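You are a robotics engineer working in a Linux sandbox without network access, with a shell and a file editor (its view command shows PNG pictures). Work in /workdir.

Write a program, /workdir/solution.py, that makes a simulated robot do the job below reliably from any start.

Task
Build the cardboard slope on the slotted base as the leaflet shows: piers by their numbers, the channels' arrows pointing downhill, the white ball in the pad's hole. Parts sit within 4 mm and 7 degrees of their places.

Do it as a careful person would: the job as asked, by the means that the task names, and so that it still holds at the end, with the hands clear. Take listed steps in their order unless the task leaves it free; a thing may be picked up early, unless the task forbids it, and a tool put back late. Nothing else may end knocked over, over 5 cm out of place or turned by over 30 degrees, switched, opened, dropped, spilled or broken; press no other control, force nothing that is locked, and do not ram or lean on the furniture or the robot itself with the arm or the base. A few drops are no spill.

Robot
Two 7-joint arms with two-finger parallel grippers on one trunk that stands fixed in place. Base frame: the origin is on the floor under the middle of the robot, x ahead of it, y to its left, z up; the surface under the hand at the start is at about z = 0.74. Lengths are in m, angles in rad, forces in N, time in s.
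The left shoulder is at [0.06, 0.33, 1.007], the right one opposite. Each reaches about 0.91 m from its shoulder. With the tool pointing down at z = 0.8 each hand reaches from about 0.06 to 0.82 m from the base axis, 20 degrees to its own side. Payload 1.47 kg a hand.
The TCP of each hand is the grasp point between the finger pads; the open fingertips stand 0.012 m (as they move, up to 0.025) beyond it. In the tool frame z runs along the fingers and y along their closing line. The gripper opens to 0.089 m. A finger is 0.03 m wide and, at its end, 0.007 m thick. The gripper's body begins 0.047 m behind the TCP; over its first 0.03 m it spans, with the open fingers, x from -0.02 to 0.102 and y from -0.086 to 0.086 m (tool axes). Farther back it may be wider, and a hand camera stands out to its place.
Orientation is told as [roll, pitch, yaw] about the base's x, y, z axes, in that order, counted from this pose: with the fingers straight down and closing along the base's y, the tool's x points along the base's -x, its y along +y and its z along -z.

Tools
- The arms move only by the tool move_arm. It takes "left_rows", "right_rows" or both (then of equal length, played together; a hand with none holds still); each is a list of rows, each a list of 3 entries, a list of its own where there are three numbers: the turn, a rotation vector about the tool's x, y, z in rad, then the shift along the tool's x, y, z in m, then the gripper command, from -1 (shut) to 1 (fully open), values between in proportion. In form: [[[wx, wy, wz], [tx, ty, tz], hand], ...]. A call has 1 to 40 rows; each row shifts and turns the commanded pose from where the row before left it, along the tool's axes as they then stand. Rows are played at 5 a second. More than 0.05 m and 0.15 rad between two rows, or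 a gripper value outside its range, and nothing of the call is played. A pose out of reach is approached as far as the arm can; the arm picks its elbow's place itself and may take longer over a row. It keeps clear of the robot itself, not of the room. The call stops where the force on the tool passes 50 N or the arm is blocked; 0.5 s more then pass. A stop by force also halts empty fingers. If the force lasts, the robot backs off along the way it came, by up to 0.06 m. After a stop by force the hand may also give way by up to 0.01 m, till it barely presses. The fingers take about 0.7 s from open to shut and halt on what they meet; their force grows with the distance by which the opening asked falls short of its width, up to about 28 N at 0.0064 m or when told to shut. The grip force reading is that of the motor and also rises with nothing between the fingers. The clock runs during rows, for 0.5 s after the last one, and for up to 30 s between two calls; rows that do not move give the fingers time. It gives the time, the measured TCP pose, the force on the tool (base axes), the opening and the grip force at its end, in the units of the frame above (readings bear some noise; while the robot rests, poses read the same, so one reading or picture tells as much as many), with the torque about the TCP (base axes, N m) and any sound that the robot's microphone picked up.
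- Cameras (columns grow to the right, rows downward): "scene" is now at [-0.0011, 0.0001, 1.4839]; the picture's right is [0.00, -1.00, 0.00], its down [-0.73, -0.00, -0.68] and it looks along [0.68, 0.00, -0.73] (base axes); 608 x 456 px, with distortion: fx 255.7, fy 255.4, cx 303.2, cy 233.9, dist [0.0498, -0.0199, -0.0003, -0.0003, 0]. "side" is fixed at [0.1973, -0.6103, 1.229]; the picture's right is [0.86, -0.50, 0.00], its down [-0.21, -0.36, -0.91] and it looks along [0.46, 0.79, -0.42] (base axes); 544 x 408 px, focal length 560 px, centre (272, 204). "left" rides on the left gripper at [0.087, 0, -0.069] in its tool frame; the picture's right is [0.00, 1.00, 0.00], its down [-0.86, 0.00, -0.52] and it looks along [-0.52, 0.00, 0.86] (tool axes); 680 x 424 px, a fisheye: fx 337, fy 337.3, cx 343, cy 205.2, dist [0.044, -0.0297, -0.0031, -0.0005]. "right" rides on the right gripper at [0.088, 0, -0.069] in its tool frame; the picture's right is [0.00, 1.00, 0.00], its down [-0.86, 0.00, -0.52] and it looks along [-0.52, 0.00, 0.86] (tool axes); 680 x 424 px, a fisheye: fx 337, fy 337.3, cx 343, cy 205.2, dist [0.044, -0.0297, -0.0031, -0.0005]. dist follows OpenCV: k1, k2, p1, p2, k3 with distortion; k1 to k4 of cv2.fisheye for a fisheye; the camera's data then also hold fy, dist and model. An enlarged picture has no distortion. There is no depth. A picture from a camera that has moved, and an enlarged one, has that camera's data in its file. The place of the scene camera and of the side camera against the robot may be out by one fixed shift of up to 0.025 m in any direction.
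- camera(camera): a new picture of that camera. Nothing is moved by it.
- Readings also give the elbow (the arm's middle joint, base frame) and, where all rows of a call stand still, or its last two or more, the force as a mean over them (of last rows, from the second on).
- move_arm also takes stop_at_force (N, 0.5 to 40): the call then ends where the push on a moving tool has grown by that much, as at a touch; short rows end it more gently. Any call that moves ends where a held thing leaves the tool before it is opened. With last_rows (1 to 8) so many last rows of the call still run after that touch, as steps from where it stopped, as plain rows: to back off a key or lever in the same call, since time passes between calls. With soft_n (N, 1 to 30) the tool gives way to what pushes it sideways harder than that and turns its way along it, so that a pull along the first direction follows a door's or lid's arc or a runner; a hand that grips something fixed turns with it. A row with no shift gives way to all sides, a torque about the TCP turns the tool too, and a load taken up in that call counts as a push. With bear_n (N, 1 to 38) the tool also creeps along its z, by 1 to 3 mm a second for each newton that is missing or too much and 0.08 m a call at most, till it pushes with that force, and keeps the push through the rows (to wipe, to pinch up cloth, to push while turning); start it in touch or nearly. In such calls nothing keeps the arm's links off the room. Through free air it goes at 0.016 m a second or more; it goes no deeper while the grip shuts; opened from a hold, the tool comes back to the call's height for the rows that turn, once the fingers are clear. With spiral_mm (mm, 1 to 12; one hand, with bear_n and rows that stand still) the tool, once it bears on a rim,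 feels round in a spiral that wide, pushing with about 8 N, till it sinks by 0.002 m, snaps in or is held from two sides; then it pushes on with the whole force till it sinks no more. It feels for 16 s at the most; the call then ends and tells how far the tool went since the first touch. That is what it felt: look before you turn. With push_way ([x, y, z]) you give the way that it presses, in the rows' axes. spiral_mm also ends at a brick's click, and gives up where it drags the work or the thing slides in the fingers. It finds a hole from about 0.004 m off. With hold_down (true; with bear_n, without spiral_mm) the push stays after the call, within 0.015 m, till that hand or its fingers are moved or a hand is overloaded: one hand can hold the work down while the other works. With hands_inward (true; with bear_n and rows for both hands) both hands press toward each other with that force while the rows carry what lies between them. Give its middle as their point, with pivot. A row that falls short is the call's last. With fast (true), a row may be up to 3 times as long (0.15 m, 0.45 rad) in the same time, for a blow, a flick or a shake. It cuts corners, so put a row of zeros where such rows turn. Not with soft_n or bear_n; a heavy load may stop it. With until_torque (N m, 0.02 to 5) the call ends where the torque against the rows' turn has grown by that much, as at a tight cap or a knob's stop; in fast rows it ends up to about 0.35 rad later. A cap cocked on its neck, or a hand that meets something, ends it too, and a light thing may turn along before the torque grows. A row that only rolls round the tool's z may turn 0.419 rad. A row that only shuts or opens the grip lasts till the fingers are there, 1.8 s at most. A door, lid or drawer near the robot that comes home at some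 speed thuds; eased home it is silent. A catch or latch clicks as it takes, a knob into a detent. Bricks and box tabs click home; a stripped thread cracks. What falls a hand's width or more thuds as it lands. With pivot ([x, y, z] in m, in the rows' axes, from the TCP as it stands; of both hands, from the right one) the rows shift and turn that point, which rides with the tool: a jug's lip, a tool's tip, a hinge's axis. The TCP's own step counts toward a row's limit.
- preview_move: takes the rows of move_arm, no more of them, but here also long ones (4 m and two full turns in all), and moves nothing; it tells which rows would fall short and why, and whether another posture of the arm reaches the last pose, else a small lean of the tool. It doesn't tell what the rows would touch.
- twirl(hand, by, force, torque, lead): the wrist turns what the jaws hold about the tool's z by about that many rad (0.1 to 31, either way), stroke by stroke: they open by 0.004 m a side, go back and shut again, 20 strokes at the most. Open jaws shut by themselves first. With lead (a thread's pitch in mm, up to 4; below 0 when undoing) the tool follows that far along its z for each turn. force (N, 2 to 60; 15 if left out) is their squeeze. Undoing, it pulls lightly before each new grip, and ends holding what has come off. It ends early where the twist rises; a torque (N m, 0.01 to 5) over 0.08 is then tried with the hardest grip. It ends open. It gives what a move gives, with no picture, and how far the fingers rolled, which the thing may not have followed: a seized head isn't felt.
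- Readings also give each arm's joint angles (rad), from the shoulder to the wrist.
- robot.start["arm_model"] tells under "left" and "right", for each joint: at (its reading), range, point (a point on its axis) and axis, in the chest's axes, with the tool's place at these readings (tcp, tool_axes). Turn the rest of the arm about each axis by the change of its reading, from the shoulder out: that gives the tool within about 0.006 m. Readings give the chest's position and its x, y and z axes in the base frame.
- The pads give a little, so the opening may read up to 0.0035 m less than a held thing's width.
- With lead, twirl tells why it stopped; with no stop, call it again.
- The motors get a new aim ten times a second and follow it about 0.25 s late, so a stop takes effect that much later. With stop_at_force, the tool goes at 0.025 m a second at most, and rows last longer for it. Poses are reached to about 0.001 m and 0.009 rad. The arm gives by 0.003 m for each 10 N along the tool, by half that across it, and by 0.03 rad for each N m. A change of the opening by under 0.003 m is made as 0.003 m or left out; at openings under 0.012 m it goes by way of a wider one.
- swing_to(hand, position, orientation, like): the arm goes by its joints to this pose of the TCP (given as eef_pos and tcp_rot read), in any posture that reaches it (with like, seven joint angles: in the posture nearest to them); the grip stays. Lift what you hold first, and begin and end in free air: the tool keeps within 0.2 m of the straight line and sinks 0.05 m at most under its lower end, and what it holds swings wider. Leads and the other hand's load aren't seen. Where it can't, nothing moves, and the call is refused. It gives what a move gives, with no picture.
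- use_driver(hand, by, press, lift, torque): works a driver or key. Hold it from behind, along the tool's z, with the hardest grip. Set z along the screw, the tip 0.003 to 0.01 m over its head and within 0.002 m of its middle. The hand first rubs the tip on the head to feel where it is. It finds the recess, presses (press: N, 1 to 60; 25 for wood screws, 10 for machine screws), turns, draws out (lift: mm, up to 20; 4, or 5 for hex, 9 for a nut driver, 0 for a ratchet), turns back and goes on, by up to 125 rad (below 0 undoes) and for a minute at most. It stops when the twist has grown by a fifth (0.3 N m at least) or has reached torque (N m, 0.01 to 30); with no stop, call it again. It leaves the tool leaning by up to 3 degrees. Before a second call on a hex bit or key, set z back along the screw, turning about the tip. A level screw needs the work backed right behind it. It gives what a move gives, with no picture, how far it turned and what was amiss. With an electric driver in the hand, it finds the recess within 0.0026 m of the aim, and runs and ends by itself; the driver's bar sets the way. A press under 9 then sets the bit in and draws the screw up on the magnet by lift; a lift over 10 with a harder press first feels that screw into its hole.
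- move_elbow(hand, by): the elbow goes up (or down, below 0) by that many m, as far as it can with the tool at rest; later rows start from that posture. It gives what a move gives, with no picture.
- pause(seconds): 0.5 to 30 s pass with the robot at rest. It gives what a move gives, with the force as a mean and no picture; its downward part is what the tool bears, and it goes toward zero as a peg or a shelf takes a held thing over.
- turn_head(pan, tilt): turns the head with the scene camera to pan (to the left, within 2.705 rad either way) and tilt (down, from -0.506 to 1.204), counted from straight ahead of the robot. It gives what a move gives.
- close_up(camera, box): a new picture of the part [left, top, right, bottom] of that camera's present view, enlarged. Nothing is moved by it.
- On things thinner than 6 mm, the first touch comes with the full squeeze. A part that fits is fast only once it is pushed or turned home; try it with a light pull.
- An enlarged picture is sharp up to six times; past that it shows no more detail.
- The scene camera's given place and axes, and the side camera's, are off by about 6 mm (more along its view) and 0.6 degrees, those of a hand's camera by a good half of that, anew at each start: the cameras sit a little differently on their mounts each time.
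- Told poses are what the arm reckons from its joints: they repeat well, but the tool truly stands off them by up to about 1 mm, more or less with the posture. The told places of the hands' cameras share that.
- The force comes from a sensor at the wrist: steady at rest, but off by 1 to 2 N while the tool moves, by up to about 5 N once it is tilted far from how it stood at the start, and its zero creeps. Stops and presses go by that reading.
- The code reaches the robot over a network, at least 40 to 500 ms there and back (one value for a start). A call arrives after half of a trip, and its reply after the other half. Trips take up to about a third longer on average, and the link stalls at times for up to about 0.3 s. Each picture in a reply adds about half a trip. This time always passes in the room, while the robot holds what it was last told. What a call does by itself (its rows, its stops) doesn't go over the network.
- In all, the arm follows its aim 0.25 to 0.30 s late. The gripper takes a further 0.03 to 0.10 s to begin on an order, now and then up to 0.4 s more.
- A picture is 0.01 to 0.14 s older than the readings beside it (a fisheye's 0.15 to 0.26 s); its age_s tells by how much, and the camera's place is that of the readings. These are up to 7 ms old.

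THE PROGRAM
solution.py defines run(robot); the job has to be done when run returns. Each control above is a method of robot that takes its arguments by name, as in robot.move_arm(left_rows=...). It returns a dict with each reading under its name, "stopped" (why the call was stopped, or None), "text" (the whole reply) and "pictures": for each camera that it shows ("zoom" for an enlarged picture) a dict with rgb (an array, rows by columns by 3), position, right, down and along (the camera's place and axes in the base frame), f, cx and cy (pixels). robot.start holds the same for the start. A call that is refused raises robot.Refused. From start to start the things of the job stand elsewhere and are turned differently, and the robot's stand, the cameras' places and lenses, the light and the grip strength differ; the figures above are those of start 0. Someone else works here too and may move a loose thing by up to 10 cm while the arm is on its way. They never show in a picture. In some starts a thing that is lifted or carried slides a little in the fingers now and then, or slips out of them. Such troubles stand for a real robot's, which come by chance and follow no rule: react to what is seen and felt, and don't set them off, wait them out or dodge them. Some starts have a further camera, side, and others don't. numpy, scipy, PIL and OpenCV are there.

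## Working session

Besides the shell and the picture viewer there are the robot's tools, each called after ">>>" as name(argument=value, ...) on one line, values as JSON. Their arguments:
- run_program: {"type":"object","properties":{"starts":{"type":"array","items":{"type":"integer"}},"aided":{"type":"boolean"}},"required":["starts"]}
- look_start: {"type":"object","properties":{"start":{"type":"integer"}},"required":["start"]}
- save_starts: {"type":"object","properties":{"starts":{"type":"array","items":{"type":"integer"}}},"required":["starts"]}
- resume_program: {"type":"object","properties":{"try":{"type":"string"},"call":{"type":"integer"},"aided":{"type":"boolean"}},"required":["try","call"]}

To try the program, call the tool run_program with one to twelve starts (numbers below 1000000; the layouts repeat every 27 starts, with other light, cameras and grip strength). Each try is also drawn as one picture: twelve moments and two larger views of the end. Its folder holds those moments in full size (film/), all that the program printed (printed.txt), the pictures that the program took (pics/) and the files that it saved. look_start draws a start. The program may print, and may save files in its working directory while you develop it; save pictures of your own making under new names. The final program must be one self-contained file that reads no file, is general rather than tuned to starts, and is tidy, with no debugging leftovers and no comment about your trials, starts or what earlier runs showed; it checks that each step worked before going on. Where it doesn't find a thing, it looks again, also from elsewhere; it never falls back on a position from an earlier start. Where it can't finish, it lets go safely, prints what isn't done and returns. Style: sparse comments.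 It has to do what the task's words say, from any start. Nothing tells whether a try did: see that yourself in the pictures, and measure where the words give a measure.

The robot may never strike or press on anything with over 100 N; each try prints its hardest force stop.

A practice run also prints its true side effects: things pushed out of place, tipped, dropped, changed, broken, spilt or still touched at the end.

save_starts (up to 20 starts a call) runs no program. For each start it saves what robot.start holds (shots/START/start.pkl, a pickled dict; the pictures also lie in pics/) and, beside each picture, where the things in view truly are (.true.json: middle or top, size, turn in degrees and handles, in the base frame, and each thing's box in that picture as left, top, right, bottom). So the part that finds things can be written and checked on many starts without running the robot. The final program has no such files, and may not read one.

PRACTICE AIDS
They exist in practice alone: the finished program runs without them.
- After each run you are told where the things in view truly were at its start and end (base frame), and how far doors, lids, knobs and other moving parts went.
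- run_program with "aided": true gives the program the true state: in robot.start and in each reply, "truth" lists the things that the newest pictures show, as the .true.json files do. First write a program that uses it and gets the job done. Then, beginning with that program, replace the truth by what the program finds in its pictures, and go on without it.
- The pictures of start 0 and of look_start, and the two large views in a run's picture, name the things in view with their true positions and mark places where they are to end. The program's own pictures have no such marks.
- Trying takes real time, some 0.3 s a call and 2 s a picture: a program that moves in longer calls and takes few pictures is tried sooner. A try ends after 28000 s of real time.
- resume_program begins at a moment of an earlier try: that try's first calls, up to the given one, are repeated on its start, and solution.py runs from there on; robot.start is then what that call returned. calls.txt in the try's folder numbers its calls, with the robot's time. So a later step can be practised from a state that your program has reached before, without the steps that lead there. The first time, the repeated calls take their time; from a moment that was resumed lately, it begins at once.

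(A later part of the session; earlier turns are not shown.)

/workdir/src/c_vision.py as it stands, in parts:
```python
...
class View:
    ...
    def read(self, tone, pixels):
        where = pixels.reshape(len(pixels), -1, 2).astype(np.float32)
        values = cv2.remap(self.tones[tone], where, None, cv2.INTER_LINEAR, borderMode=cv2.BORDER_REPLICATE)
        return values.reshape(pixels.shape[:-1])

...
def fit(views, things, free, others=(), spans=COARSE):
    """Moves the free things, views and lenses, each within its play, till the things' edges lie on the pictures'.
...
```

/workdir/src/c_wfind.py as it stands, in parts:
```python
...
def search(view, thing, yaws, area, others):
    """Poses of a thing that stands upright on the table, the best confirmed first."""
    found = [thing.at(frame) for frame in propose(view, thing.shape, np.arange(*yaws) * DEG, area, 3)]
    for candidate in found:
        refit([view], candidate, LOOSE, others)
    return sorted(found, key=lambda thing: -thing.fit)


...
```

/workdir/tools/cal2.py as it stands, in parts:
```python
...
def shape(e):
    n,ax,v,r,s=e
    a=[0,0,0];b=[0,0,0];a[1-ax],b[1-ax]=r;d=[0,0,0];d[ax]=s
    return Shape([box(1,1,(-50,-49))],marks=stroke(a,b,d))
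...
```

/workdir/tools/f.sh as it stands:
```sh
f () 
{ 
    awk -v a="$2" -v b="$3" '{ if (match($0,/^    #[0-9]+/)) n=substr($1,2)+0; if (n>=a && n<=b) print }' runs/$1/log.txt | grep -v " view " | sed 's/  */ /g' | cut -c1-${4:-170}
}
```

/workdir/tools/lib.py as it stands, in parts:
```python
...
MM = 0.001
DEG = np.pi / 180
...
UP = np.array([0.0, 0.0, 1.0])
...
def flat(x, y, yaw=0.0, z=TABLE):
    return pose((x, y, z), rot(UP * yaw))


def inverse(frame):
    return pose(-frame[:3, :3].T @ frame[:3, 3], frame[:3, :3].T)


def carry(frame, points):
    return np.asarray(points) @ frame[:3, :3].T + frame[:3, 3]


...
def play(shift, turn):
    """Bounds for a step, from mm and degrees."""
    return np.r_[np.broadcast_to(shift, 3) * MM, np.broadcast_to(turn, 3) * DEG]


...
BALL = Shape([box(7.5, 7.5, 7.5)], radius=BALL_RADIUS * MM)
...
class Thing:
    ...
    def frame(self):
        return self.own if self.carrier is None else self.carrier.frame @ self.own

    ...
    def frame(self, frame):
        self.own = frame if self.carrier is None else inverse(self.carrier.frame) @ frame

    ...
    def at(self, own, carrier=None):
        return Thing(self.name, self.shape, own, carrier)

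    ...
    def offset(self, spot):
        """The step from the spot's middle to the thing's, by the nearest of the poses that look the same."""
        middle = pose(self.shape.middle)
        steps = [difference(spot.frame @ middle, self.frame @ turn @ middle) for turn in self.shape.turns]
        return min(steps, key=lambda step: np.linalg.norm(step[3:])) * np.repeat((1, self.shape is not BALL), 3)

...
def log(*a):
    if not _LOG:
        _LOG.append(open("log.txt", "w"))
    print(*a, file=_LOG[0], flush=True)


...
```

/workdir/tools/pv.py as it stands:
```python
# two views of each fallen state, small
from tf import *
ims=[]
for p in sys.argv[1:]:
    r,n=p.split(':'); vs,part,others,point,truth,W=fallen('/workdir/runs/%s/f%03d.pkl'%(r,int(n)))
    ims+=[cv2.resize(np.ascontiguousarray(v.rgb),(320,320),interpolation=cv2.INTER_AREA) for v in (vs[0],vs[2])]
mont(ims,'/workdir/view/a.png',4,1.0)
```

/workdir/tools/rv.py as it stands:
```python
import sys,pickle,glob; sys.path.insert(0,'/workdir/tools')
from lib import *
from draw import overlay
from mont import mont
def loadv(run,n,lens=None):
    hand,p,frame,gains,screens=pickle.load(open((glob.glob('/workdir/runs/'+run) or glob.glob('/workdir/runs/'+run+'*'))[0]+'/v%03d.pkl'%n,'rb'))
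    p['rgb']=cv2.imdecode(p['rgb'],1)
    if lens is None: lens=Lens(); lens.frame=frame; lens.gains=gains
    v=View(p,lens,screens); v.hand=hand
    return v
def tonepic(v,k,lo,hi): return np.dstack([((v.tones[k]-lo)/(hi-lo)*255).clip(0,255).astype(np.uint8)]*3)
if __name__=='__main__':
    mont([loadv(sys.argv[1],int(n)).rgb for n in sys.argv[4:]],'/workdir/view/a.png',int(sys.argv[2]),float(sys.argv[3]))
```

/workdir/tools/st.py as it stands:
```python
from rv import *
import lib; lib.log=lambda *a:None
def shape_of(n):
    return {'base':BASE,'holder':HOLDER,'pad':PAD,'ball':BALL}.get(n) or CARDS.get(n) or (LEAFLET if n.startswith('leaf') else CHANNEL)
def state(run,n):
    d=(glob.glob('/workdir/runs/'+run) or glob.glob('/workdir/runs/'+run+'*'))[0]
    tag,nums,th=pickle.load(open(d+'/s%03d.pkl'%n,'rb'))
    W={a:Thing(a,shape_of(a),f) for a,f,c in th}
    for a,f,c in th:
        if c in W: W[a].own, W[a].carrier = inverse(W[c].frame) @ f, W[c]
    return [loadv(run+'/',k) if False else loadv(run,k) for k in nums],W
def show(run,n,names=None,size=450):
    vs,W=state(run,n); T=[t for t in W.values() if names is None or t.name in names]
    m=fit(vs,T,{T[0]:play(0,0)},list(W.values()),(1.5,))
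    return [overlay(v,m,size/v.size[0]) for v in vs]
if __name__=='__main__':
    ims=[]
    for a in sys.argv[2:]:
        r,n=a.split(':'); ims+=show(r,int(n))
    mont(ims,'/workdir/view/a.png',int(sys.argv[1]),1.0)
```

View /workdir/view/a.png

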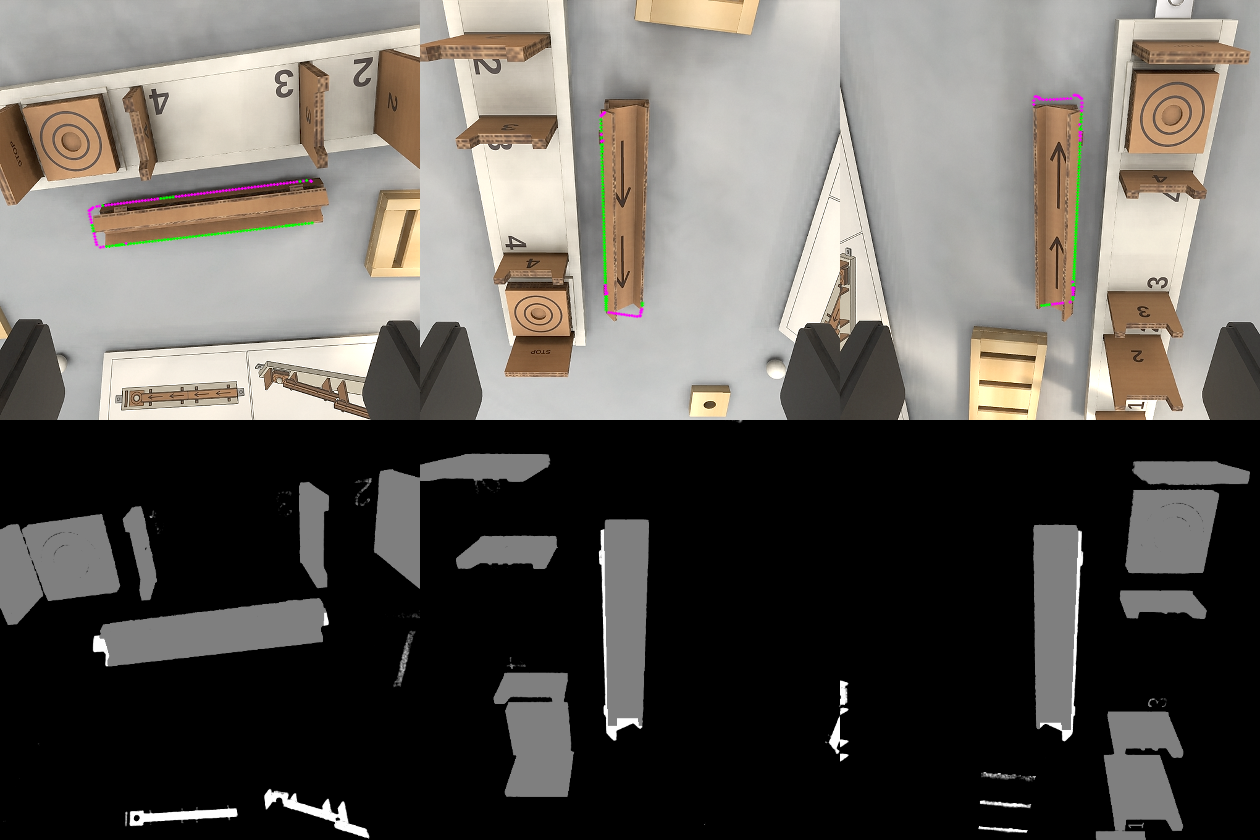

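```bash
cd /workdir && source tools/f.sh; f 034_start2 104 136 170 | grep -v "J\[.*\] $" | cut -c1-170; f 034_start2 109 116 150; cd tools; python pv.py 034_start2:35 2>&1 | tail -2; python tf.py p ../runs/034_start2/f035.pkl ../runs/034_start2/f053.pkl
```

```text
 fallen pier 2 0.87 [584.6 166.2 759.5] [-0.2 25.5 98.4] vs truth [-1.3 -0. 0.2] {'centre': [0.583, 0.185, 0.799], 'yaw': -81.0, 'tilt': 25, 'foot_top_z': [0.758, 0.84]}
== pier 2 left cost 16.3 grip [ -0. -25.9 83.4] [-180. 30. -90.] open 18 to base [557.5 89.2 746. ] [ 0. 0. -90.]
 confirm pier 2 0.92 [ 0.3 -0.6 0.1] [-0.3 -0.2 0.7] vs truth [-0.9 0.2 0.2]
 #109 196s l [602.2 228.4 880.2] y-177.9 l[-27.6 26.6] w17.8/0 F[ 0.4 -0.4 0. ] e0.34 J[-0.1 0.8 0.1 1.3 0.4 1.6 -0.1] {'stop_at_force': 6} 
 confirm pier 2 0.86 [-0.2 2.2 -0.1] [ 0.5 -0.1 -1. ] vs truth [-2.7 -0.4 0.2]
 #112 202s l [602.1 204.2 834.2] y-178.7 l[-26.6 27.4] w18.5/0 F[ 0.1 -0.1 0.4] e0.33 J[-0. 0.8 0.1 1.3 0.4 1.5 -0.1] {'stop_at_force': 5} 
 at grip [-0.8 0.1 1.5] [ 0.2 -0.1 -0.1] 
SETBACK pier 2 the fingers missed the pier 2
FIND pier 2 [580. 185. 799.]
 fallen pier 2 0.84 [584.5 171.8 759.3] [ 0. -21.1 -81.4] vs truth [-0.9 -0.5 0.3] {'centre': [0.583, 0.188, 0.8], 'yaw': -81.0, 'tilt': 21, 'foot_top_z': [0.758, 0.842]}
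== pier 2 left cost 13.8 grip [-0. 21.6 85.2] [180. 15. 90.] open 18 to base [557.5 89.2 746. ] [ 0. 0. -90.]
 confirm pier 2 0.93 [-0.1 -1.4 0.1] [ 0.2 -0.1 0.6] vs truth [-2.5 -0.4 0.3]
 #130 243s l [596.1 222.5 881. ] y-173.2 l[-22.9 11.9] w17.5/0 F[ 0.1 -0.5 0.2] e0.33 J[-0. 0.5 0.1 1.7 0.4 1.2 -0. ] {'stop_at_force': 6} 
 confirm pier 2 0.85 [ 0.7 -0.1 -0.3] [-0. 0.3 0. ] vs truth [-2.4 -1.4 0.4]
 #133 248s l [600.7 205.1 838.9] y-173.2 l[-22.9 11.9] w17.5/0 F[ 0.3 -0.5 0.4] e0.33 J[-0. 0.6 0.1 1.7 0.4 1.1 -0. ] {'stop_at_force': 5} 
 at grip [ 1. -0.3 -0.5] [-0.2 -0. -0.4] 
SETBACK pier 2 the fingers missed the pier 2
FIND pier 2 [581. 187. 800.]
 #109 196s l [602.2 228.4 880.2] y-177.9 l[-27.6 26.6] w17.8/0 F[ 0.4 -0.4 0. ] e0.34 J[-0.1 0.8 0.1 1.3 0.4 1.6 -0.1] {'stop_at_force': 6} 
 confirm pier 2 0.86 [-0.2 2.2 -0.1] [ 0.5 -0.1 -1. ] vs truth [-2.7 -0.4 0.2]
 #111 198s l [599.8 226.3 881.4] y-178.7 l[-26.6 27.4] w17.8/0 F[ 0.4 -0.2 0.1] e0.34 J[-0. 0.8 0.1 1.2 0.4 1.6 -0. ] 
 #112 202s l [602.1 204.2 834.2] y-178.7 l[-26.6 27.4] w18.5/0 F[ 0.1 -0.1 0.4] e0.33 J[-0. 0.8 0.1 1.3 0.4 1.5 -0.1] {'stop_at_force': 5} 
 at grip [-0.8 0.1 1.5] [ 0.2 -0.1 -0.1] 
 #113 207s l [602. 208.1 834.1] y-178.4 l[-25.8 27.5] w16.1/28 F[-0.9 4.4 0.1] e0.33 J[-0. 0.8 0.1 1.3 0.4 1.5 -0. ] 
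 #114 210s l [601.9 210.6 834.4] y-178.4 l[-25.6 27.8] w17.8/0 F[ 0.3 -0.1 -0.2] e0.33 J[-0. 0.8 0.1 1.3 0.4 1.6 -0. ] 
 #115 212s l [600.1 220.4 869.4] y-178.8 l[-26.7 27.3] w17.8/0 F[ 0.3 -0.4 -0.3] e0.34 J[-0. 0.8 0.1 1.3 0.4 1.6 -0.1] 
SETBACK pier 2 the fingers missed the pier 2
FIND pier 2 [580. 185. 799.]
 #116 213s l [599.7 220.2 899.5] y-178.7 l[-26.6 27.3] w17.8/0 F[ 0. -0.3 -0.1] e0.34 J[-0. 0.7 0.1 1.2 0.4 1.7 -0. ] 
034_s2/f035 pi2 2.8s 0.87 e1 t25/25 far17 alt 0.73 r0.74 t155
034_s2/f053 pi2 2.9s 0.88 e2 t17/17 far3 alt 0.69 r0.71 t163
```

View /workdir/view/a.png

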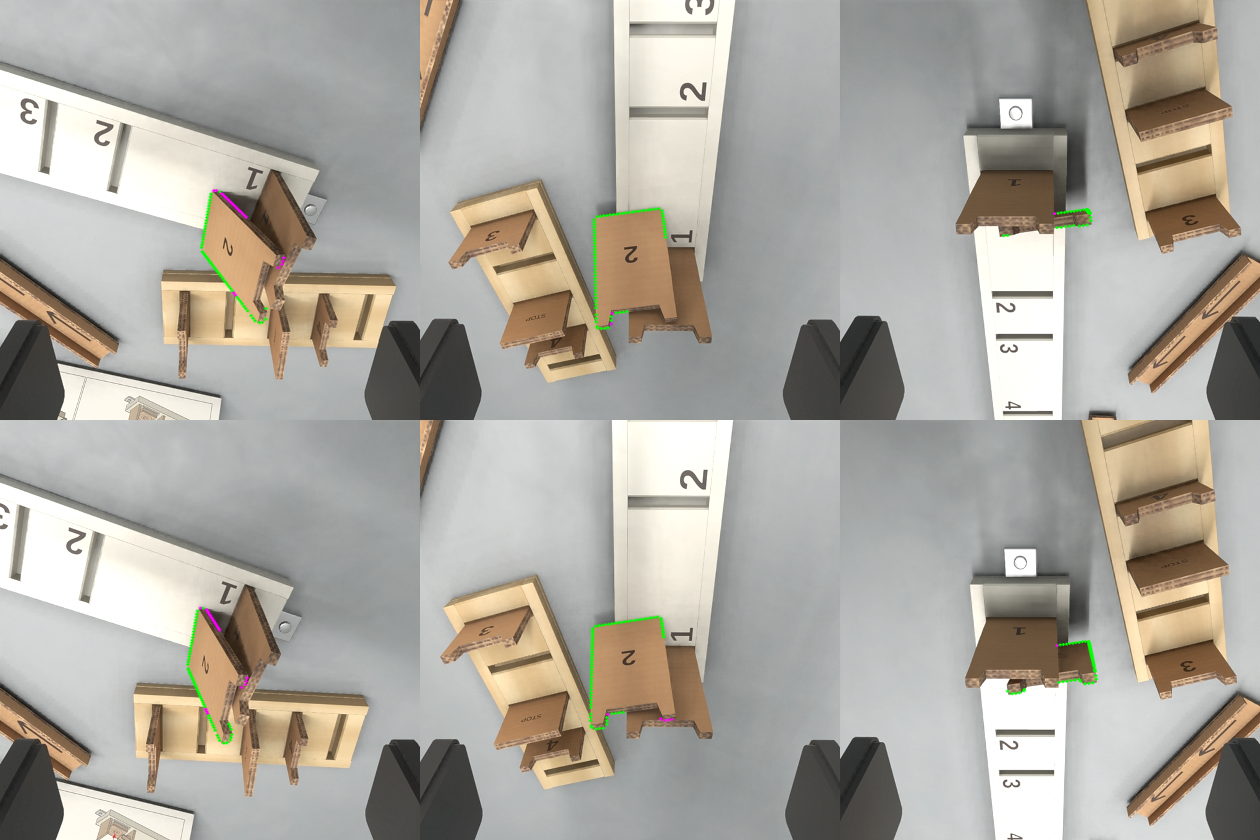

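```bash
cd /workdir && source tools/f.sh; f 034_start5 345 358 150; f 034_start5 375 381 150;  f 034_start5 418 428 150; echo; f 034_start1 52 68 175; echo;  f 034_start4 93 99 175
```

```text
 #345 756s l [448.2 -18.2 888.2] y-0.2 l[-0.2 -0.5] w62.1/0 F[-0.5 -0.5 -0.3] e0.27 J[ 0.4 0.3 0.4 2. -0.1 0.9 -2.3] 
 #346 765s l [ 530.1 339.5 1050.9] y-89.8 l[-14.7 0.2] w88.7/0 F[-0.6 -0.3 0.2] e0.34 J[-0.1 -0. -0.1 1.8 0.3 1.4 1.4] 
 #347 766s r [ 549. -400.1 1048.9] y89.8 l[15.3 0.1] w88.7/0 F[0.6 0.4 0.4] e-0.34 J[ 0.1 0.1 -0.4 1.7 0.3 1.4 1.2] 
 #348 771s r [412.3 -19.1 887.7] y179.4 l[ -0.3 -49.7] w62.1/0 F[-0.1 0. 1.1] e-0.19 J[-0.6 -0.6 1.5 2.6 -0.8 0.1 1.8] 
 confirm backstop 0.93 [-0.8 -0.3 2. ] [0.2 0. 0. ] vs truth [-1.9 -0.3 0.8]
 #350 777s r [410.2 -18.5 779.9] y179.3 l[ -0.2 -49.6] w62.1/0 F[0. 0.1 0.8] e-0.10 J[-0.9 -1. 1.8 2.6 -0.7 -0.2 2. ] {'stop_at_force': 6} 
 confirm backstop 0.96 [-0.2 -0. -0.2] [ 0. -0. 0.] vs truth [-1.7 -0.3 1. ]
 #352 780s r [409.8 -17.8 764.9] y179.5 l[ -0.1 -49.6] w62.1/0 F[-0.4 0.4 1.7] e-0.09 J[-0.9 -1.1 1.9 2.6 -0.7 -0.2 2. ] {'stop_at_force': 5} stopped 
 #353 781s r [409.8 -18.1 766. ] y179.4 l[ -0.2 -49.6] w62.1/0 F[0. 0.1 0.8] e-0.09 J[-0.9 -1.1 1.9 2.6 -0.7 -0.2 2. ] 
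 at grip [-0.9 -1. 0. ] [-0. -0.3 0.4] stopped in row 7 (right hand): the force on the tool changed by as much as was asked; the commanded pose now li
 #354 782s r [410. -18.3 766.7] y179.4 l[ -0.3 -49.6] w47.3/0 F[ 0.5 -0.7 3.2] e-0.09 J[-0.9 -1.1 1.9 2.6 -0.7 -0.2 2. ] 
 #355 784s r [409.9 -18.4 765.2] y179.5 l[ -0.3 -49.6] w62.4/0 F[0.1 0.2 0.4] e-0.09 J[-0.9 -1.1 1.9 2.6 -0.7 -0.2 2. ] 
 #356 786s r [410.6 -18.4 800.2] y179.5 l[ -0.3 -49.6] w62.4/0 F[0.3 0.2 0.3] e-0.11 J[-0.9 -0.9 1.8 2.6 -0.7 -0.2 2. ] 
SETBACK backstop the fingers missed the backstop
FIND backstop [447. -19. 744.]
 #357 788s r [411.1 -18.8 891.1] y179.5 l[ -0.2 -49.5] w62.4/0 F[ 0.5 -0.3 1.1] e-0.19 J[-0.6 -0.6 1.4 2.6 -0.8 0.1 1.7] 
 #358 790s l [ 550.3 279.5 1050.9] y-89.9 l[-14.6 0.2] w88.7/0 F[-0.8 -0.1 0.3] e0.33 J[-0. 0. -0. 1.8 0.3 1.3 1.5] 
NOTE unwind right [-0.6 -0.62 1.44 2.6 -0.76 0.12 1.74]
 #375 832s r [417.1 -18.9 778.7] y179.9 l[ 0.2 -40.1] w62.1/0 F[-0.3 -0.2 0.8] e-0.24 J[ 0.8 0.3 0. 2.4 -1.7 0.5 2.4] 
 #376 833s r [417.1 -18. 778.5] y179.9 l[ 0.2 -40.1] w62.1/0 F[ 0. -0.2 0.8] e-0.23 J[ 0.8 0.3 0. 2.4 -1.7 0.5 2.4] 
 #377 836s r [417.1 -17.5 765.3] y179.9 l[ 0. -40.1] w62.1/0 F[-0.1 -0.3 1.8] e-0.23 J[ 0.8 0.3 0. 2.4 -1.7 0.5 2.4] {'stop_at_force': 5} stopped in r
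 #378 837s r [417. -17.5 766.3] y179.9 l[ 0.2 -40.1] w62.1/0 F[0. 0.1 0.5] e-0.23 J[ 0.8 0.3 0. 2.4 -1.7 0.5 2.4] 
 at grip [-1.2 -0.6 0.9] [0.2 0.1 0.1] stopped in row 6 (right hand): the force on the tool changed by as much as was asked; the commanded pose now li
 #379 839s r [417.1 -18.6 767.3] y179.9 l[ -0.2 -40. ] w46.4/0 F[-0.2 -0.4 1.8] e-0.23 J[ 0.8 0.3 0. 2.4 -1.7 0.5 2.4] stopped in row 1 (right hand): 
 TEXT stopped in row 1 (right hand): the held thing left the tool; the commanded pose is now the measured one
 #380 840s r [417.1 -18.6 767.2] y179.9 l[ -0.2 -40. ] w62.4/0 F[0.1 0. 0.7] e-0.23 J[ 0.8 0.3 0. 2.4 -1.7 0.5 2.4] 
 #381 842s r [416.9 -18.2 802.2] y179.9 l[ -0.1 -40. ] w62.4/0 F[-0.2 0.1 0.5] e-0.25 J[ 0.8 0.2 0. 2.4 -1.6 0.5 2.3] 
SETBACK backstop the fingers missed the backstop
FIND backstop [452. -18. 744.]
 #418 937s r [428.3 -19.2 896.8] y-15.4 l[ -1.9 -37.9] w62.1/0 F[ 0. -0.3 0.4] e-0.30 J[ 1.1 -0. -0.3 2.4 -1.1 0.6 -1.1] 
 #419 938s r [427.1 -16.8 893.3] y-2.9 l[ -2. -39.9] w62.1/0 F[-0.2 0.1 0.3] e-0.30 J[ 1.1 -0. -0.3 2.4 -1.2 0.6 -1.3] 
 confirm backstop 0.93 [-0.7 -0.5 1.2] [ 0.2 -0. 0. ] vs truth [-2.2 1. 0.7]
 #421 944s r [425.5 -16.1 780.8] y-3.0 l[ -1.9 -39.9] w62.1/0 F[-0.2 0.1 0.7] e-0.21 J[ 1.1 0.3 -0.3 2.4 -1.6 0.4 -0.8] {'stop_at_force': 6} 
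 confirm backstop 1.0 [ 0.1 0.2 -0.7] [-0.1 0.2 -0. ] vs truth [-1.6 0.7 0.4]
 #423 946s r [426.4 -16.1 778.7] y-3.0 l[ -1.9 -39.9] w62.1/0 F[ 0. -0.1 0.7] e-0.21 J[ 1.1 0.3 -0.3 2.4 -1.6 0.4 -0.8] 
 #424 948s r [426. -15.7 765.4] y-3.0 l[ -2. -39.9] w62.1/0 F[-0.2 0.4 1.9] e-0.20 J[ 1.1 0.4 -0.3 2.3 -1.6 0.4 -0.7] {'stop_at_force': 5} stopped in 
 #425 949s r [426.2 -16.4 766.2] y-3.0 l[ -1.9 -39.9] w62.1/0 F[0.4 0.6 0.4] e-0.20 J[ 1.1 0.4 -0.3 2.4 -1.6 0.4 -0.7] 
 at grip [0.5 0.2 0.7] [-0. 0.2 0.2] stopped in row 6 (right hand): the force on the tool changed by as much as was asked; the commanded pose now lies
 #426 951s r [426.1 -16.3 766.9] y-2.9 l[ -2. -40.1] w51.2/18 F[-0.3 -0.2 3.2] e-0.20 J[ 1.1 0.4 -0.3 2.4 -1.6 0.4 -0.7] 
 #427 953s r [425.6 -16.5 784. ] y-3.1 l[ -2. -39.9] w51.2/17 F[-0.1 0.2 0.3] e-0.22 J[ 1.1 0.3 -0.3 2.4 -1.5 0.4 -0.8] 
 #428 960s r [ 557.7 -129.4 838.1] y-90.2 l[50.3 -0.2] w51.2/18 F[ 0.9 1. -0.1] e-0.22 J[ 0.8 0.6 -0.8 2. 1.4 1.3 -2.4] 

 fallen pier 1 1.0 [540.9 301.6 789.1] [-103.2 0.6 91.9] vs truth [-0.7 0.8 0.2] {'centre': [0.491, 0.299, 0.777], 'yaw': -88.0, 'tilt': 103, 'foot_top_z': [0.74, 0.814]}
== pier 1 right cost 18.2 grip [ -0. -32.4 92.9] [-180. 60. -90.] open 18 to base [558.7 299.2 746. ] [ 0. 0. -90.3]
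 #53 116s l [ 439.5 340.2 1049.4] y-89.9 l[-15.5 -0.3] w88.9/0 F[-0.2 -0.4 0.3] e0.36 J[ 0.2 -0.3 -0.3 2.1 0.2 1.3 1.4] 
 #54 117s r [ 550.5 -99.5 1049.7] y90.0 l[15.1 0.1] w88.9/0 F[-1.1 -0.3 -0.3] e-0.29 J[ 0.6 0.1 -0.2 1.7 0.3 1.3 1.8] 
 #55 122s r [443.5 299. 885.4] y-177.8 l[ 0.8 -43.2] w17.7/0 F[-3.1 -1.6 -2.1] e-0.09 J[ 1.3 0.8 -0.1 1.2 -0.8 0.9 1.6] 
 confirm pier 1 0.94 [ 0.7 -0.2 0.8] [-0. -0.3 -0.1] vs truth [-1.5 1.2 0.3]
 #57 124s r [442.5 298.9 848.9] y-177.4 l[ 1.2 -43.1] w17.7/0 F[-3. -1.5 -2. ] e-0.08 J[ 1.3 0.9 -0.1 1.2 -0.8 0.9 1.7] {'stop_at_force': 6} 
 confirm pier 1 0.95 [-1. 0.1 -0.7] [-0. 0. 0.] vs truth [-0.8 0.2 0.3]
 #59 126s r [442.4 298.9 849.9] y-177.3 l[ 1.3 -43.1] w17.7/0 F[-2.9 -1.6 -2.4] e-0.08 J[ 1.3 0.9 -0.1 1.2 -0.8 0.9 1.7] 
 #60 127s r [443.4 297.6 849.8] y-177.3 l[ 1.3 -43.1] w17.7/0 F[-2.9 -1.7 -2.2] e-0.08 J[ 1.3 0.9 -0.1 1.2 -0.8 0.9 1.7] 
 #61 131s r [444.1 296.3 799.1] y-177.4 l[ 1.2 -43.1] w17.7/0 F[-2.9 -1.5 -2.2] e-0.07 J[ 1.3 1. -0.2 1.2 -0.8 0.8 1.7] {'stop_at_force': 5} 
 at grip [0.5 1.4 1. ] [ 0. -0.1 -0.2] 
 #62 132s r [444.1 296.4 799.2] y-177.3 l[ 1.3 -43.1] w6.0/28 F[-3. -1.5 -2.1] e-0.07 J[ 1.3 1. -0.2 1.2 -0.8 0.8 1.7] 
 #63 134s r [444.1 296.7 817. ] y-177.3 l[ 1.3 -43.1] w6.0/27 F[-2.6 -1.7 -2.5] e-0.08 J[ 1.3 0.9 -0.2 1.2 -0.8 0.8 1.7] 
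 #64 140s r [529. 296.5 964.8] y-13.9 l[ 2.2 -56.4] w6.0/27 F[ 2.2 -11.3 5.8] e-0.10 J[ 1.1 0.9 0. 1.1 -1.1 1. -1.2] 
 TEXT right hand out of reach, approached as far as the arm can: row 30 (row 30: the arm would meet the other arm; short by 0.003 m and 0.122 rad)
 #65 147s r [442.9 298.6 811.7] y-178.6 l[ -1.7 -45.5] w6.0/28 F[-3. -1.8 -2.7] e-0.07 J[ 1.3 1. -0.2 1.2 -0.8 0.9 1.7] 
 #66 149s r [443. 299.2 798.9] y-178.5 l[ -1.5 -45.6] w6.0/28 F[-3. -1.5 -1.7] e-0.06 J[ 1.3 1. -0.2 1.2 -0.8 0.9 1.7] {'stop_at_force': 4} stopped in row 8 (right hand): the 
 #67 150s r [443.1 299.2 798.8] y-178.5 l[ -1.5 -45.6] w16.1/0 F[-3. -1.7 -1.9] e-0.06 J[ 1.3 1. -0.2 1.2 -0.8 0.9 1.7] 
 #68 152s r [443. 300.4 834. ] y-178.4 l[ -1.5 -45.5] w16.1/0 F[-2.7 -1.9 -2.4] e-0.07 J[ 1.3 1. -0.2 1.2 -0.8 0.9 1.7] 
SETBACK pier 1 the right arm fell short
FIND pier 1 [490. 300. 777.]

 #93 194s l [711.1 195.7 818.7] y-178.0 l[-0.1 0.1] w6.1/28 F[-0.2 0.9 0.3] e0.30 J[ 0.1 0.8 0.2 1.2 -0.2 1.1 0.3] 
 #94 195s l [711.5 195.6 836.1] y-178.1 l[-0.2 0.2] w6.1/26 F[-0.1 -0.2 -0.1] e0.30 J[ 0.1 0.8 0.2 1.2 -0.2 1.1 0.3] 
 #95 198s l [577.6 58.8 941.6] y-179.7 l[-0.2 0.1] w6.1/27 F[ 0.4 0.3 -0.1] e0.27 J[ 0.3 0.4 0.3 1.6 -0.1 1.2 0.6] 
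NOTE test drop pier 2 10 16
 #96 200s l [560.3 33.8 863.5] y-179.7 l[-0.4 -0.7] w9.2/0 F[-7.7 -1. 24.4] e0.26 J[ 0.3 0.5 0.3 1.7 -0.2 0.9 0.6] 
 TEXT heard: thud
SETBACK pier 2 the pier 2 slipped from the fingers
FIND pier 2 [578. 59. 912.]
 #97 201s l [560. 38.3 877.4] y-179.8 l[-0.2 0.2] w9.9/0 F[-0.2 0.3 -0.1] e0.27 J[ 0.3 0.5 0.3 1.7 -0.1 1. 0.6] 
SETBACK pier 2 the left arm fell short
FIND pier 2 [578. 59. 912.]
 #98 202s l [559.8 39.4 892.1] y-179.7 l[-0.2 0.3] w9.9/0 F[0. 0. 0.] e0.27 J[ 0.3 0.4 0.3 1.7 -0.1 1. 0.6] 
 #99 203s r [ 549.9 -230.9 1049.6] y89.7 l[14.9 0.1] w88.7/0 F[ 0. -0.4 0.3] e-0.33 J[-0.1 0. 0.1 1.8 0.3 1.3 1.6] 
```

```bash
cd /workdir && source tools/f.sh; f 034_start2 468 516 165
```

```text
 #468 896s r [411.2 129.2 775.6] y-179.3 l[ 0.7 -50.2] w61.9/0 F[ 0.4 -0.7 0.6] e-0.18 J[ 0.7 0.6 0.5 2. -1.7 1. 2.4] {'stop_at_force': 6} 
 confirm backstop 0.96 [ 0.6 -1.2 -0.1] [-0.3 0. -0. ] vs truth [-0.9 -0. 0.9]
 #470 897s r [412.3 129. 778.7] y-179.3 l[ 0.7 -50.2] w61.9/0 F[ 0.5 -0.5 0.4] e-0.18 J[ 0.7 0.6 0.5 2. -1.7 1. 2.4] 
 #471 899s r [412.4 129.6 765.6] y-179.3 l[ 0.7 -50.2] w61.9/0 F[ 0.2 -0.5 1. ] e-0.17 J[ 0.7 0.7 0.5 2. -1.7 1. 2.4] {'stop_at_force': 5} stopped in row 7 (right ha
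 #472 900s r [412.3 129.2 766.3] y-179.3 l[ 0.7 -50.2] w61.9/0 F[ 0.6 -0.6 0.5] e-0.17 J[ 0.7 0.7 0.5 2. -1.7 1. 2.4] 
 at grip [-0.1 0.5 0.3] [ 0.3 0.2 -0.1] stopped in row 7 (right hand): the force on the tool changed by as much as was asked; the commanded pose now lies on the row'
 #473 901s r [412.2 129.2 766.7] y-178.9 l[ 1.1 -50.3] w51.4/18 F[ 0.2 -1.3 3. ] e-0.17 J[ 0.7 0.7 0.5 2. -1.7 1. 2.4] 
 #474 903s r [412.4 129.6 784.9] y-178.8 l[ 1.2 -50.2] w51.4/18 F[ 0.4 -0.6 0.3] e-0.18 J[ 0.7 0.6 0.5 2. -1.7 1. 2.4] 
 #475 909s r [ 559.4 -177.3 841.4] y90.4 l[39.9 0.1] w51.4/18 F[-0.1 -1. -0.3] e-0.34 J[-0.2 0.4 0.3 2.1 0.8 0.9 1. ] 
 inspect backstop base 0.87 [ 1.8 -0.3 -0. ] [ 0. 0. -0.1] part 0.99 [-0.1 -1. -2.1] [-0.5 -0.5 0. ] dev [-2. 0. 26.5] [-0.3 -0.5 0.4] vs truth [-0.3 -0.5 0.5]
 #478 912s r [ 559.6 -179.9 831.1] y90.6 l[40.4 -0.2] w51.4/18 F[-0.2 -0.7 -0.1] e-0.35 J[-0.2 0.4 0.3 2.1 0.9 0.9 1. ] {'stop_at_force': 5} 
 inspect backstop base 0.87 [ 2.3 0.3 -0.2] [ 0. 0. -0.1] part 0.99 [-0.9 0.5 -0. ] [0.1 1.7 0. ] dev [-0.3 0.5 16.6] [0.3 1.8 0.5] vs truth [-0.4 0.3 -0.6]
 #481 914s r [ 558.7 -179.1 830.2] y89.8 l[38.6 -0.7] w51.4/18 F[-0.3 -0.9 -0.4] e-0.34 J[-0.2 0.4 0.3 2.1 0.8 0.8 1. ] 
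 ready [ 0.1 -0.2 15. ] [ 0.2 -0. -0.3]
 #482 916s r [ 559. -179.1 827.4] y89.8 l[38.6 -0.6] w51.4/18 F[-0.6 -1.1 0.5] e-0.34 J[-0.2 0.4 0.3 2.1 0.8 0.8 1. ] {'stop_at_force': 4} stopped in row 7 (right ha
 down [ 0.1 0.1 12.2] [ 0.1 -0. -0.3]
 #483 916s r [ 559. -179. 828.3] y89.8 l[38.6 -0.7] w51.4/18 F[-0.1 -1. -0.1] e-0.34 J[-0.2 0.4 0.3 2.1 0.8 0.8 1. ] 
 #484 934s r [ 554.1 -180.2 826.5] y91.2 l[38.8 0.1] w52.2/19 F[ 1.2 -1.5 5.2] e-0.34 J[-0.2 0.4 0.2 2.1 0.8 0.8 1. ] {'bear_n': 7, 'spiral_mm': 3, 'push_way': [0.62
 TEXT the right tool went since the first touch: [-0.0053, -0.0011, -0.0008]
 SPIRAL [ 1.1 -5.2 11.3] [0.3 0.2 1.1]
 inspect backstop base 0.84 [ 2.2 -0.2 0.1] [ 0. 0. -0.] part 0.97 [-1.5 -0.4 1.2] [-0.2 0.5 -0.1] dev [ 0.1 -5.2 12.3] [0. 0.7 0.9] vs truth [-0.4 0.1 0.4]
 #487 936s r [ 551.5 -179.6 833.3] y91.8 l[38.4 0.6] w52.2/19 F[-0.2 -0.7 -0.3] e-0.34 J[-0.2 0.4 0.2 2.1 0.8 0.8 1. ] 
 inspect backstop base 0.88 [ 2.6 0.1 -0.1] [ 0. 0. -0.1] part 0.98 [0.8 0.1 0.1] [-0. -0.4 -0.4] dev [ 0. -8.1 19.2] [-0. -0.1 1.3] vs truth [-0.2 -0.2 0.1]
 #490 938s r [ 559.9 -180. 830.8] y90.3 l[38.4 -0.2] w52.2/19 F[-0.3 -0.9 -0.4] e-0.34 J[-0.2 0.4 0.2 2.1 0.8 0.8 1. ] {'stop_at_force': 5} 
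 inspect backstop base 0.85 [ 2.1 0. -0. ] [ 0. 0. -0.1] part 0.98 [-0.8 -0.5 -0.2] [-0.1 0.1 -0.1] dev [ 0.1 0.4 16.4] [-0.3 -0.1 -0.3] vs truth [0.3 0.1 0.4]
 ready [ 0.1 0.4 16.4] [-0.3 -0.1 -0.3]
 #493 942s r [ 559.3 -179.8 826.7] y90.5 l[38.4 -0.1] w52.2/18 F[-0.2 -0.8 0.2] e-0.34 J[-0.2 0.4 0.2 2.1 0.8 0.8 1. ] {'stop_at_force': 4} stopped in row 8 (right h
 down [-0.1 -0.2 12.3] [-0.3 -0.1 -0.2]
 #494 942s r [ 559.1 -179.8 827.7] y90.3 l[38.4 -0.2] w52.2/18 F[-0.2 -1. -0.1] e-0.34 J[-0.2 0.4 0.2 2.1 0.8 0.8 1. ] 
 #495 960s r [ 557.3 -178.6 826.1] y93.4 l[38.8 1.5] w52.2/17 F[ 2. -1.5 5.8] e-0.34 J[-0.1 0.4 0.2 2.1 0.8 0.9 1. ] {'bear_n': 7, 'spiral_mm': 3, 'push_way': [0.622
 TEXT the right tool went since the first touch: [-0.0024, 0.0008, -0.0006]
 SPIRAL [-1.5 -3.1 11.9] [0.1 0.4 2.7]
 inspect backstop base 0.84 [ 2. 0.4 -0.1] [ 0. 0. -0.2] part 0.97 [-0.8 -0. -0.1] [-0.3 1.3 -0.1] dev [-1.6 -3. 11.9] [-0.2 1.7 2.7] vs truth [-0.1 -0.1 -0.2]
 #498 962s r [ 553.9 -176.8 833.6] y92.5 l[38.5 1.1] w52.2/17 F[-0.1 -1. -0.1] e-0.34 J[-0.1 0.4 0.2 2.1 0.8 0.9 1. ] 
 inspect backstop base 0.88 [ 2.2 0. -0. ] [ 0. 0. -0.1] part 0.98 [ 0.7 -0. 0.3] [-0.1 -0.8 0. ] dev [-3.1 -6.2 19.5] [-0.6 0.5 1.8] vs truth [-0.3 0.2 0.5]
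 #501 964s r [ 559.2 -180.6 830.4] y90.8 l[38. -0.4] w52.2/17 F[-0.4 -0.7 -0.1] e-0.34 J[-0.1 0.4 0.2 2.1 0.8 0.8 1. ] {'stop_at_force': 5} 
 inspect backstop base 0.86 [ 2.2 -0. 0.1] [ 0. 0. -0.] part 0.98 [-0.4 0.1 -0. ] [ 0. 0.1 -0.3] dev [ 0.7 0. 16. ] [-0.2 0.1 -0.4] vs truth [-0. -0.6 0. ]
 #504 966s r [ 559.4 -179.2 829.3] y91.0 l[38. -0.3] w52.2/16 F[-0.1 -0.7 0. ] e-0.34 J[-0.1 0.4 0.2 2.1 0.8 0.8 1. ] 
 #505 967s r [ 559.3 -179.4 829.4] y91.0 l[38. -0.3] w52.2/16 F[-0.1 -0.7 0.1] e-0.34 J[-0.1 0.4 0.2 2.1 0.8 0.8 1. ] 
 ready [-0.5 0.1 15. ] [-0.2 0.1 -0.2]
 #506 969s r [ 559.5 -180.1 826.5] y90.9 l[38. -0.4] w52.2/17 F[-0.4 -0.7 0.3] e-0.34 J[-0.1 0.4 0.2 2.1 0.8 0.8 1. ] {'stop_at_force': 4} stopped in row 7 (right ha
 down [ 0.2 0.4 12.1] [-0.1 0.1 -0.3]
 #507 970s r [ 559.5 -179.9 827.4] y91.0 l[38. -0.3] w52.2/17 F[-0.4 -0.8 0. ] e-0.34 J[-0.1 0.4 0.2 2.1 0.8 0.8 1. ] 
 #508 987s r [ 556.3 -185. 825.8] y94.1 l[38.1 1. ] w52.2/16 F[ 3.1 -1.9 5.2] e-0.34 J[-0.1 0.4 0.2 2.1 0.8 0.9 1. ] {'bear_n': 7, 'spiral_mm': 3, 'push_way': [0.614
 TEXT the right tool went since the first touch: [-0.0034, -0.0052, -0.0004]
 SPIRAL [ 5.1 -3.6 11.4] [0.5 0.3 2.7]
 inspect backstop base 0.86 [ 2.3 -0.5 -0.2] [0. 0. 0.] part 0.97 [-3.8 -0.3 1.2] [-0. 2.7 -0.3] dev [ 2.5 -3.8 12.9] [0.4 3. 2.3] vs truth [-0. 0.5 0.6]
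 #511 989s r [ 552.8 -183. 832.5] y95.0 l[38.2 2.3] w52.2/16 F[-0.3 -0.9 -0.4] e-0.34 J[-0.1 0.4 0.2 2.1 0.8 0.9 1. ] 
 #512 996s r [411.4 131. 791. ] y-178.3 l[ -0.2 -54.8] w52.2/16 F[-0.3 -0.8 0.5] e-0.18 J[ 0.7 0.6 0.6 2. -1.7 1.1 2.4] 
 #513 999s r [411.7 131.2 767.4] y-178.3 l[ -0.2 -54.8] w52.2/16 F[ 0.1 -0.9 1.3] e-0.17 J[ 0.7 0.7 0.6 2. -1.8 1.1 2.4] {'stop_at_force': 4} stopped in row 11 (righ
 #514 1000s r [411.6 131.1 767.3] y-178.3 l[ -0.2 -54.8] w62.3/0 F[ 0.2 -0.7 0.5] e-0.17 J[ 0.7 0.7 0.6 2. -1.8 1.1 2.4] 
 #515 1002s r [411.6 132.2 802.5] y-178.3 l[ -0.2 -54.8] w62.3/0 F[ 0.3 -0.8 0.4] e-0.18 J[ 0.7 0.6 0.6 2. -1.7 1.1 2.4] 
SETBACK backstop the backstop won't go in
FIND backstop [449. 131. 743.]
 #516 1003s r [410.6 132.3 892.5] y-178.2 l[ -0. -54.8] w62.3/0 F[ 0.6 -0.6 0.7] e-0.22 J[ 0.6 0.4 0.6 2. -1.5 1.1 2.2] 
NOTE unwind right [ 0.59 0.41 0.65 2.05 -1.52 1.07 2.17]
```

```bash
cd /workdir && cat > tools/slips.py <<'EOF'
import glob,re,sys
n=0
for d in sorted(glob.glob('/workdir/runs/*')):
    try: L=open(d+'/log.txt').read().splitlines()
    except Exception: continue
    if int(d.split('/')[-1][:3])<int(sys.argv[1]): continue
    for i,l in enumerate(L):
        if l.startswith('SETBACK') and 'slipped' in l:
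            k=max(j for j in range(i) if L[j].startswith('==') or j==0)
            if any('test drop' in x for x in L[k:i]): continue
            g=[j for j in range(k,i) if 'at grip' in L[j]]
            calls=[x for x in L[g[-1]:i] if re.match(r'    #\d+ \d+s',x)] if g else []
            m=re.search(r'\[([^\]]*)\]',calls[-1]) if calls else None
            print(d.split('/')[-1],re.sub(' the.*','',l[8:]),'calls after grip',len(calls),m and m.group(1),re.findall(r'row \d+',calls[-1]) if calls else '',re.search(r'cost [\d.]+',L[k]).group(0), [re.search(r'w[\d.]+/\d+',c).group(0) for c in calls[:1]])
EOF
python tools/slips.py 17
```

```text
018_start0 pier 2 calls after grip 3 559.7 190.6 871.4 ['row 14'] cost 0.1 ['w6.1/27']
018_start0 pier 3 calls after grip 3 557.1 138.7 826.4 ['row 12'] cost 1.0 ['w6.1/27']
019_start1 backstop calls after grip 3 625.1 167.5 926.1 ['row 9'] cost 1.1 ['w6.0/26']
019_start10 pier 3 calls after grip 2 691.3 132.2 816.6 [] cost 1.1 ['w5.9/27']
024_start15 upper channel calls after grip 3 638.4  98.9 904.6 ['row 10'] cost 8.4 ['w29.9/17']
025_start17 pier 2 calls after grip 3  449.2 -105.6  789.  ['row 16'] cost 53.9 ['w52.0/19']
031_start9 upper channel calls after grip 3 420.6  -7.1 864.6 ['row 32'] cost 66.7 ['w9.5/19']
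033_start34 pier 1 calls after grip 3 623.6 141.2 957.  ['row 8'] cost 1.4 ['w6.1/27']
034_start0 pad calls after grip 3 557.6 -17.8 807.3 ['row 8'] cost 0.5 ['w49.6/16']
034_start1 pier 3 calls after grip 3 641.9 108.1 896.9 ['row 8'] cost 21.0 ['w52.0/16']
034_start3 pier 3 calls after grip 3 554.   40.5 844.2 ['row 14'] cost 6.3 ['w6.1/27']
```

```bash
cd /workdir && cat > tools/trv.py <<'EOF'
from st import *
import re,collections
res=collections.defaultdict(list)
for r in sys.argv[1:]:
  for d in sorted(glob.glob('/workdir/runs/'+r+'*')):
    L=open(d+'/log.txt').read().splitlines(); groups=collections.defaultdict(dict)
    for l in L:
        m=re.match(r'    #(\d+) view (\d+)',l)
        if m: v=int(m.group(2))
        m=re.search(r'review (.*?) ([\d.]+) \[([^\]]*)\] \[([^\]]*)\] top .* vs truth \[([^\]]*)\]',l)
        if m:
            f=lambda s:np.array([float(x) for x in s.split()])
            groups[v-3][m.group(1)]=(f(m.group(3)),f(m.group(5)),f(m.group(4)))
    for n,g in groups.items():
        vs,W=state(d.split('/')[-1],n)
        for t in W.values(): t.known=True
        base=W['base']; riders=[t for t in W.values() if t.carrier is base]
        x0=min((.559,.609),key=lambda x:abs(x-base.frame[0,3])); y0=min((-.07,-.02,.03,.08,.13),key=lambda y:abs(y-base.frame[1,3]))
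        true_base=flat(x0,y0,-np.pi/2)
        fit(vs,[base]+riders,dict.fromkeys(vs,play(3,.3)),list(W.values()))
        seen=[p.at(p.own,base) for p in riders]
        free={s:play((3,3,1),0) if s.shape is BALL else play(3,3) for s in seen}
        fit(vs,[base]+seen,{**dict.fromkeys(vs,play(3,.3)),**free},list(W.values()))
        for p,s in zip(riders,seen):
            if p.name not in g: continue
            off,err,ang=g[p.name]
            truth=carry(p.frame,p.shape.middle+off*MM)-err*MM
            t=carry(inverse(true_base),truth)
            old=carry(p.own,p.shape.middle+off*MM)-t; new=carry(s.own,p.shape.middle)-t
            tops=[carry(x.frame,UP*p.shape.high[2]) for x in (s,p)]
            res[p.name].append(np.r_[old*1000,new*1000,s.fit,np.abs(ang).max(),np.abs(s.offset(p)[3:]).max()/DEG,np.linalg.norm(tops[0]-tops[1])*1000])
            if np.abs(new).max()>2*MM or s.fit<.6: print(d[-11:],n,p.name,(old*1000).round(1),(new*1000).round(1),round(s.fit,2))
for k,v in res.items():
    v=np.array(v); print('%14s'%k,len(v),'mean',v[:,:6].mean(0).round(1),'sd',v[:,:6].std(0).round(1),'fit min %.2f'%v[:,6].min(),'ang max',v[:,7:9].max(0).round(1),'top max %.1f'%v[:,9].max())
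EOF
cd tools && timeout 570 python trv.py 033 034_start3
```

```text
033_start29 88 pier 3 [-3.4 -0.1 -2. ] [-2.5  0.3 -1.8] 0.95
033_start30 83 pier 3 [-1.4  0.3 -0.8] [-2.1  0.4 -1.8] 0.93
033_start31 67 pier 3 [-2.3 -0.3  1.6] [-2.2 -0.3  1.5] 0.87
033_start31 86 pier 3 [-2.2 -0.2  1.6] [-2.7 -0.3  2. ] 0.88
033_start33 83 pier 3 [-1.3  0.1 -1.4] [-2.1  0.1 -1.6] 0.9
           pad 30 mean [0.6 0.1 0.  0.9 0.1 0.1] sd [0.4 0.4 0.1 0.3 0.3 0.1] fit min 0.81 ang max [1.  0.8] top max 1.5
        pier 1 30 mean [-0.1  0.1  0.  -0.2  0.2  0.5] sd [0.5 0.3 0.2 0.5 0.4 0.2] fit min 0.93 ang max [1.9 1.1] top max 2.2
        pier 2 30 mean [-0.5  0.   0.5 -0.4  0.2  0.8] sd [0.7 0.3 0.3 0.7 0.4 0.1] fit min 0.82 ang max [2.6 3.3] top max 2.4
        pier 3 30 mean [-1.   0.2  0.2 -1.   0.2  0.3] sd [0.7 0.3 0.8 0.7 0.3 0.9] fit min 0.87 ang max [2.8 2.5] top max 3.6
        pier 4 30 mean [ 0.1  0.1 -0.5  0.4  0.2 -0.4] sd [0.5 0.3 0.2 0.4 0.3 0.1] fit min 0.89 ang max [3.2 3.8] top max 3.1
      backstop 30 mean [ 0.2  0.  -0.2  0.6  0.  -0.1] sd [0.5 0.2 0.1 0.3 0.3 0.1] fit min 0.92 ang max [1.6 1.4] top max 0.9
 lower channel 13 mean [-0.   0.  -0.3  0.3  0.2  0. ] sd [0.5 0.3 0.1 0.3 0.2 0.1] fit min 0.90 ang max [2.8 2. ] top max 1.9
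 upper channel 13 mean [-0.7 -0.1 -0.1 -0.5  0.3  0.6] sd [0.9 0.5 0.1 0.3 0.3 0.2] fit min 0.97 ang max [1.6 0.9] top max 3.2
          ball 12 mean [ 0.4 -0.   0.1  0.9  0.1  0.2] sd [0.4 0.4 0.1 0.3 0.4 0.1] fit min 0.95 ang max [0. 0.] top max 1.4
```

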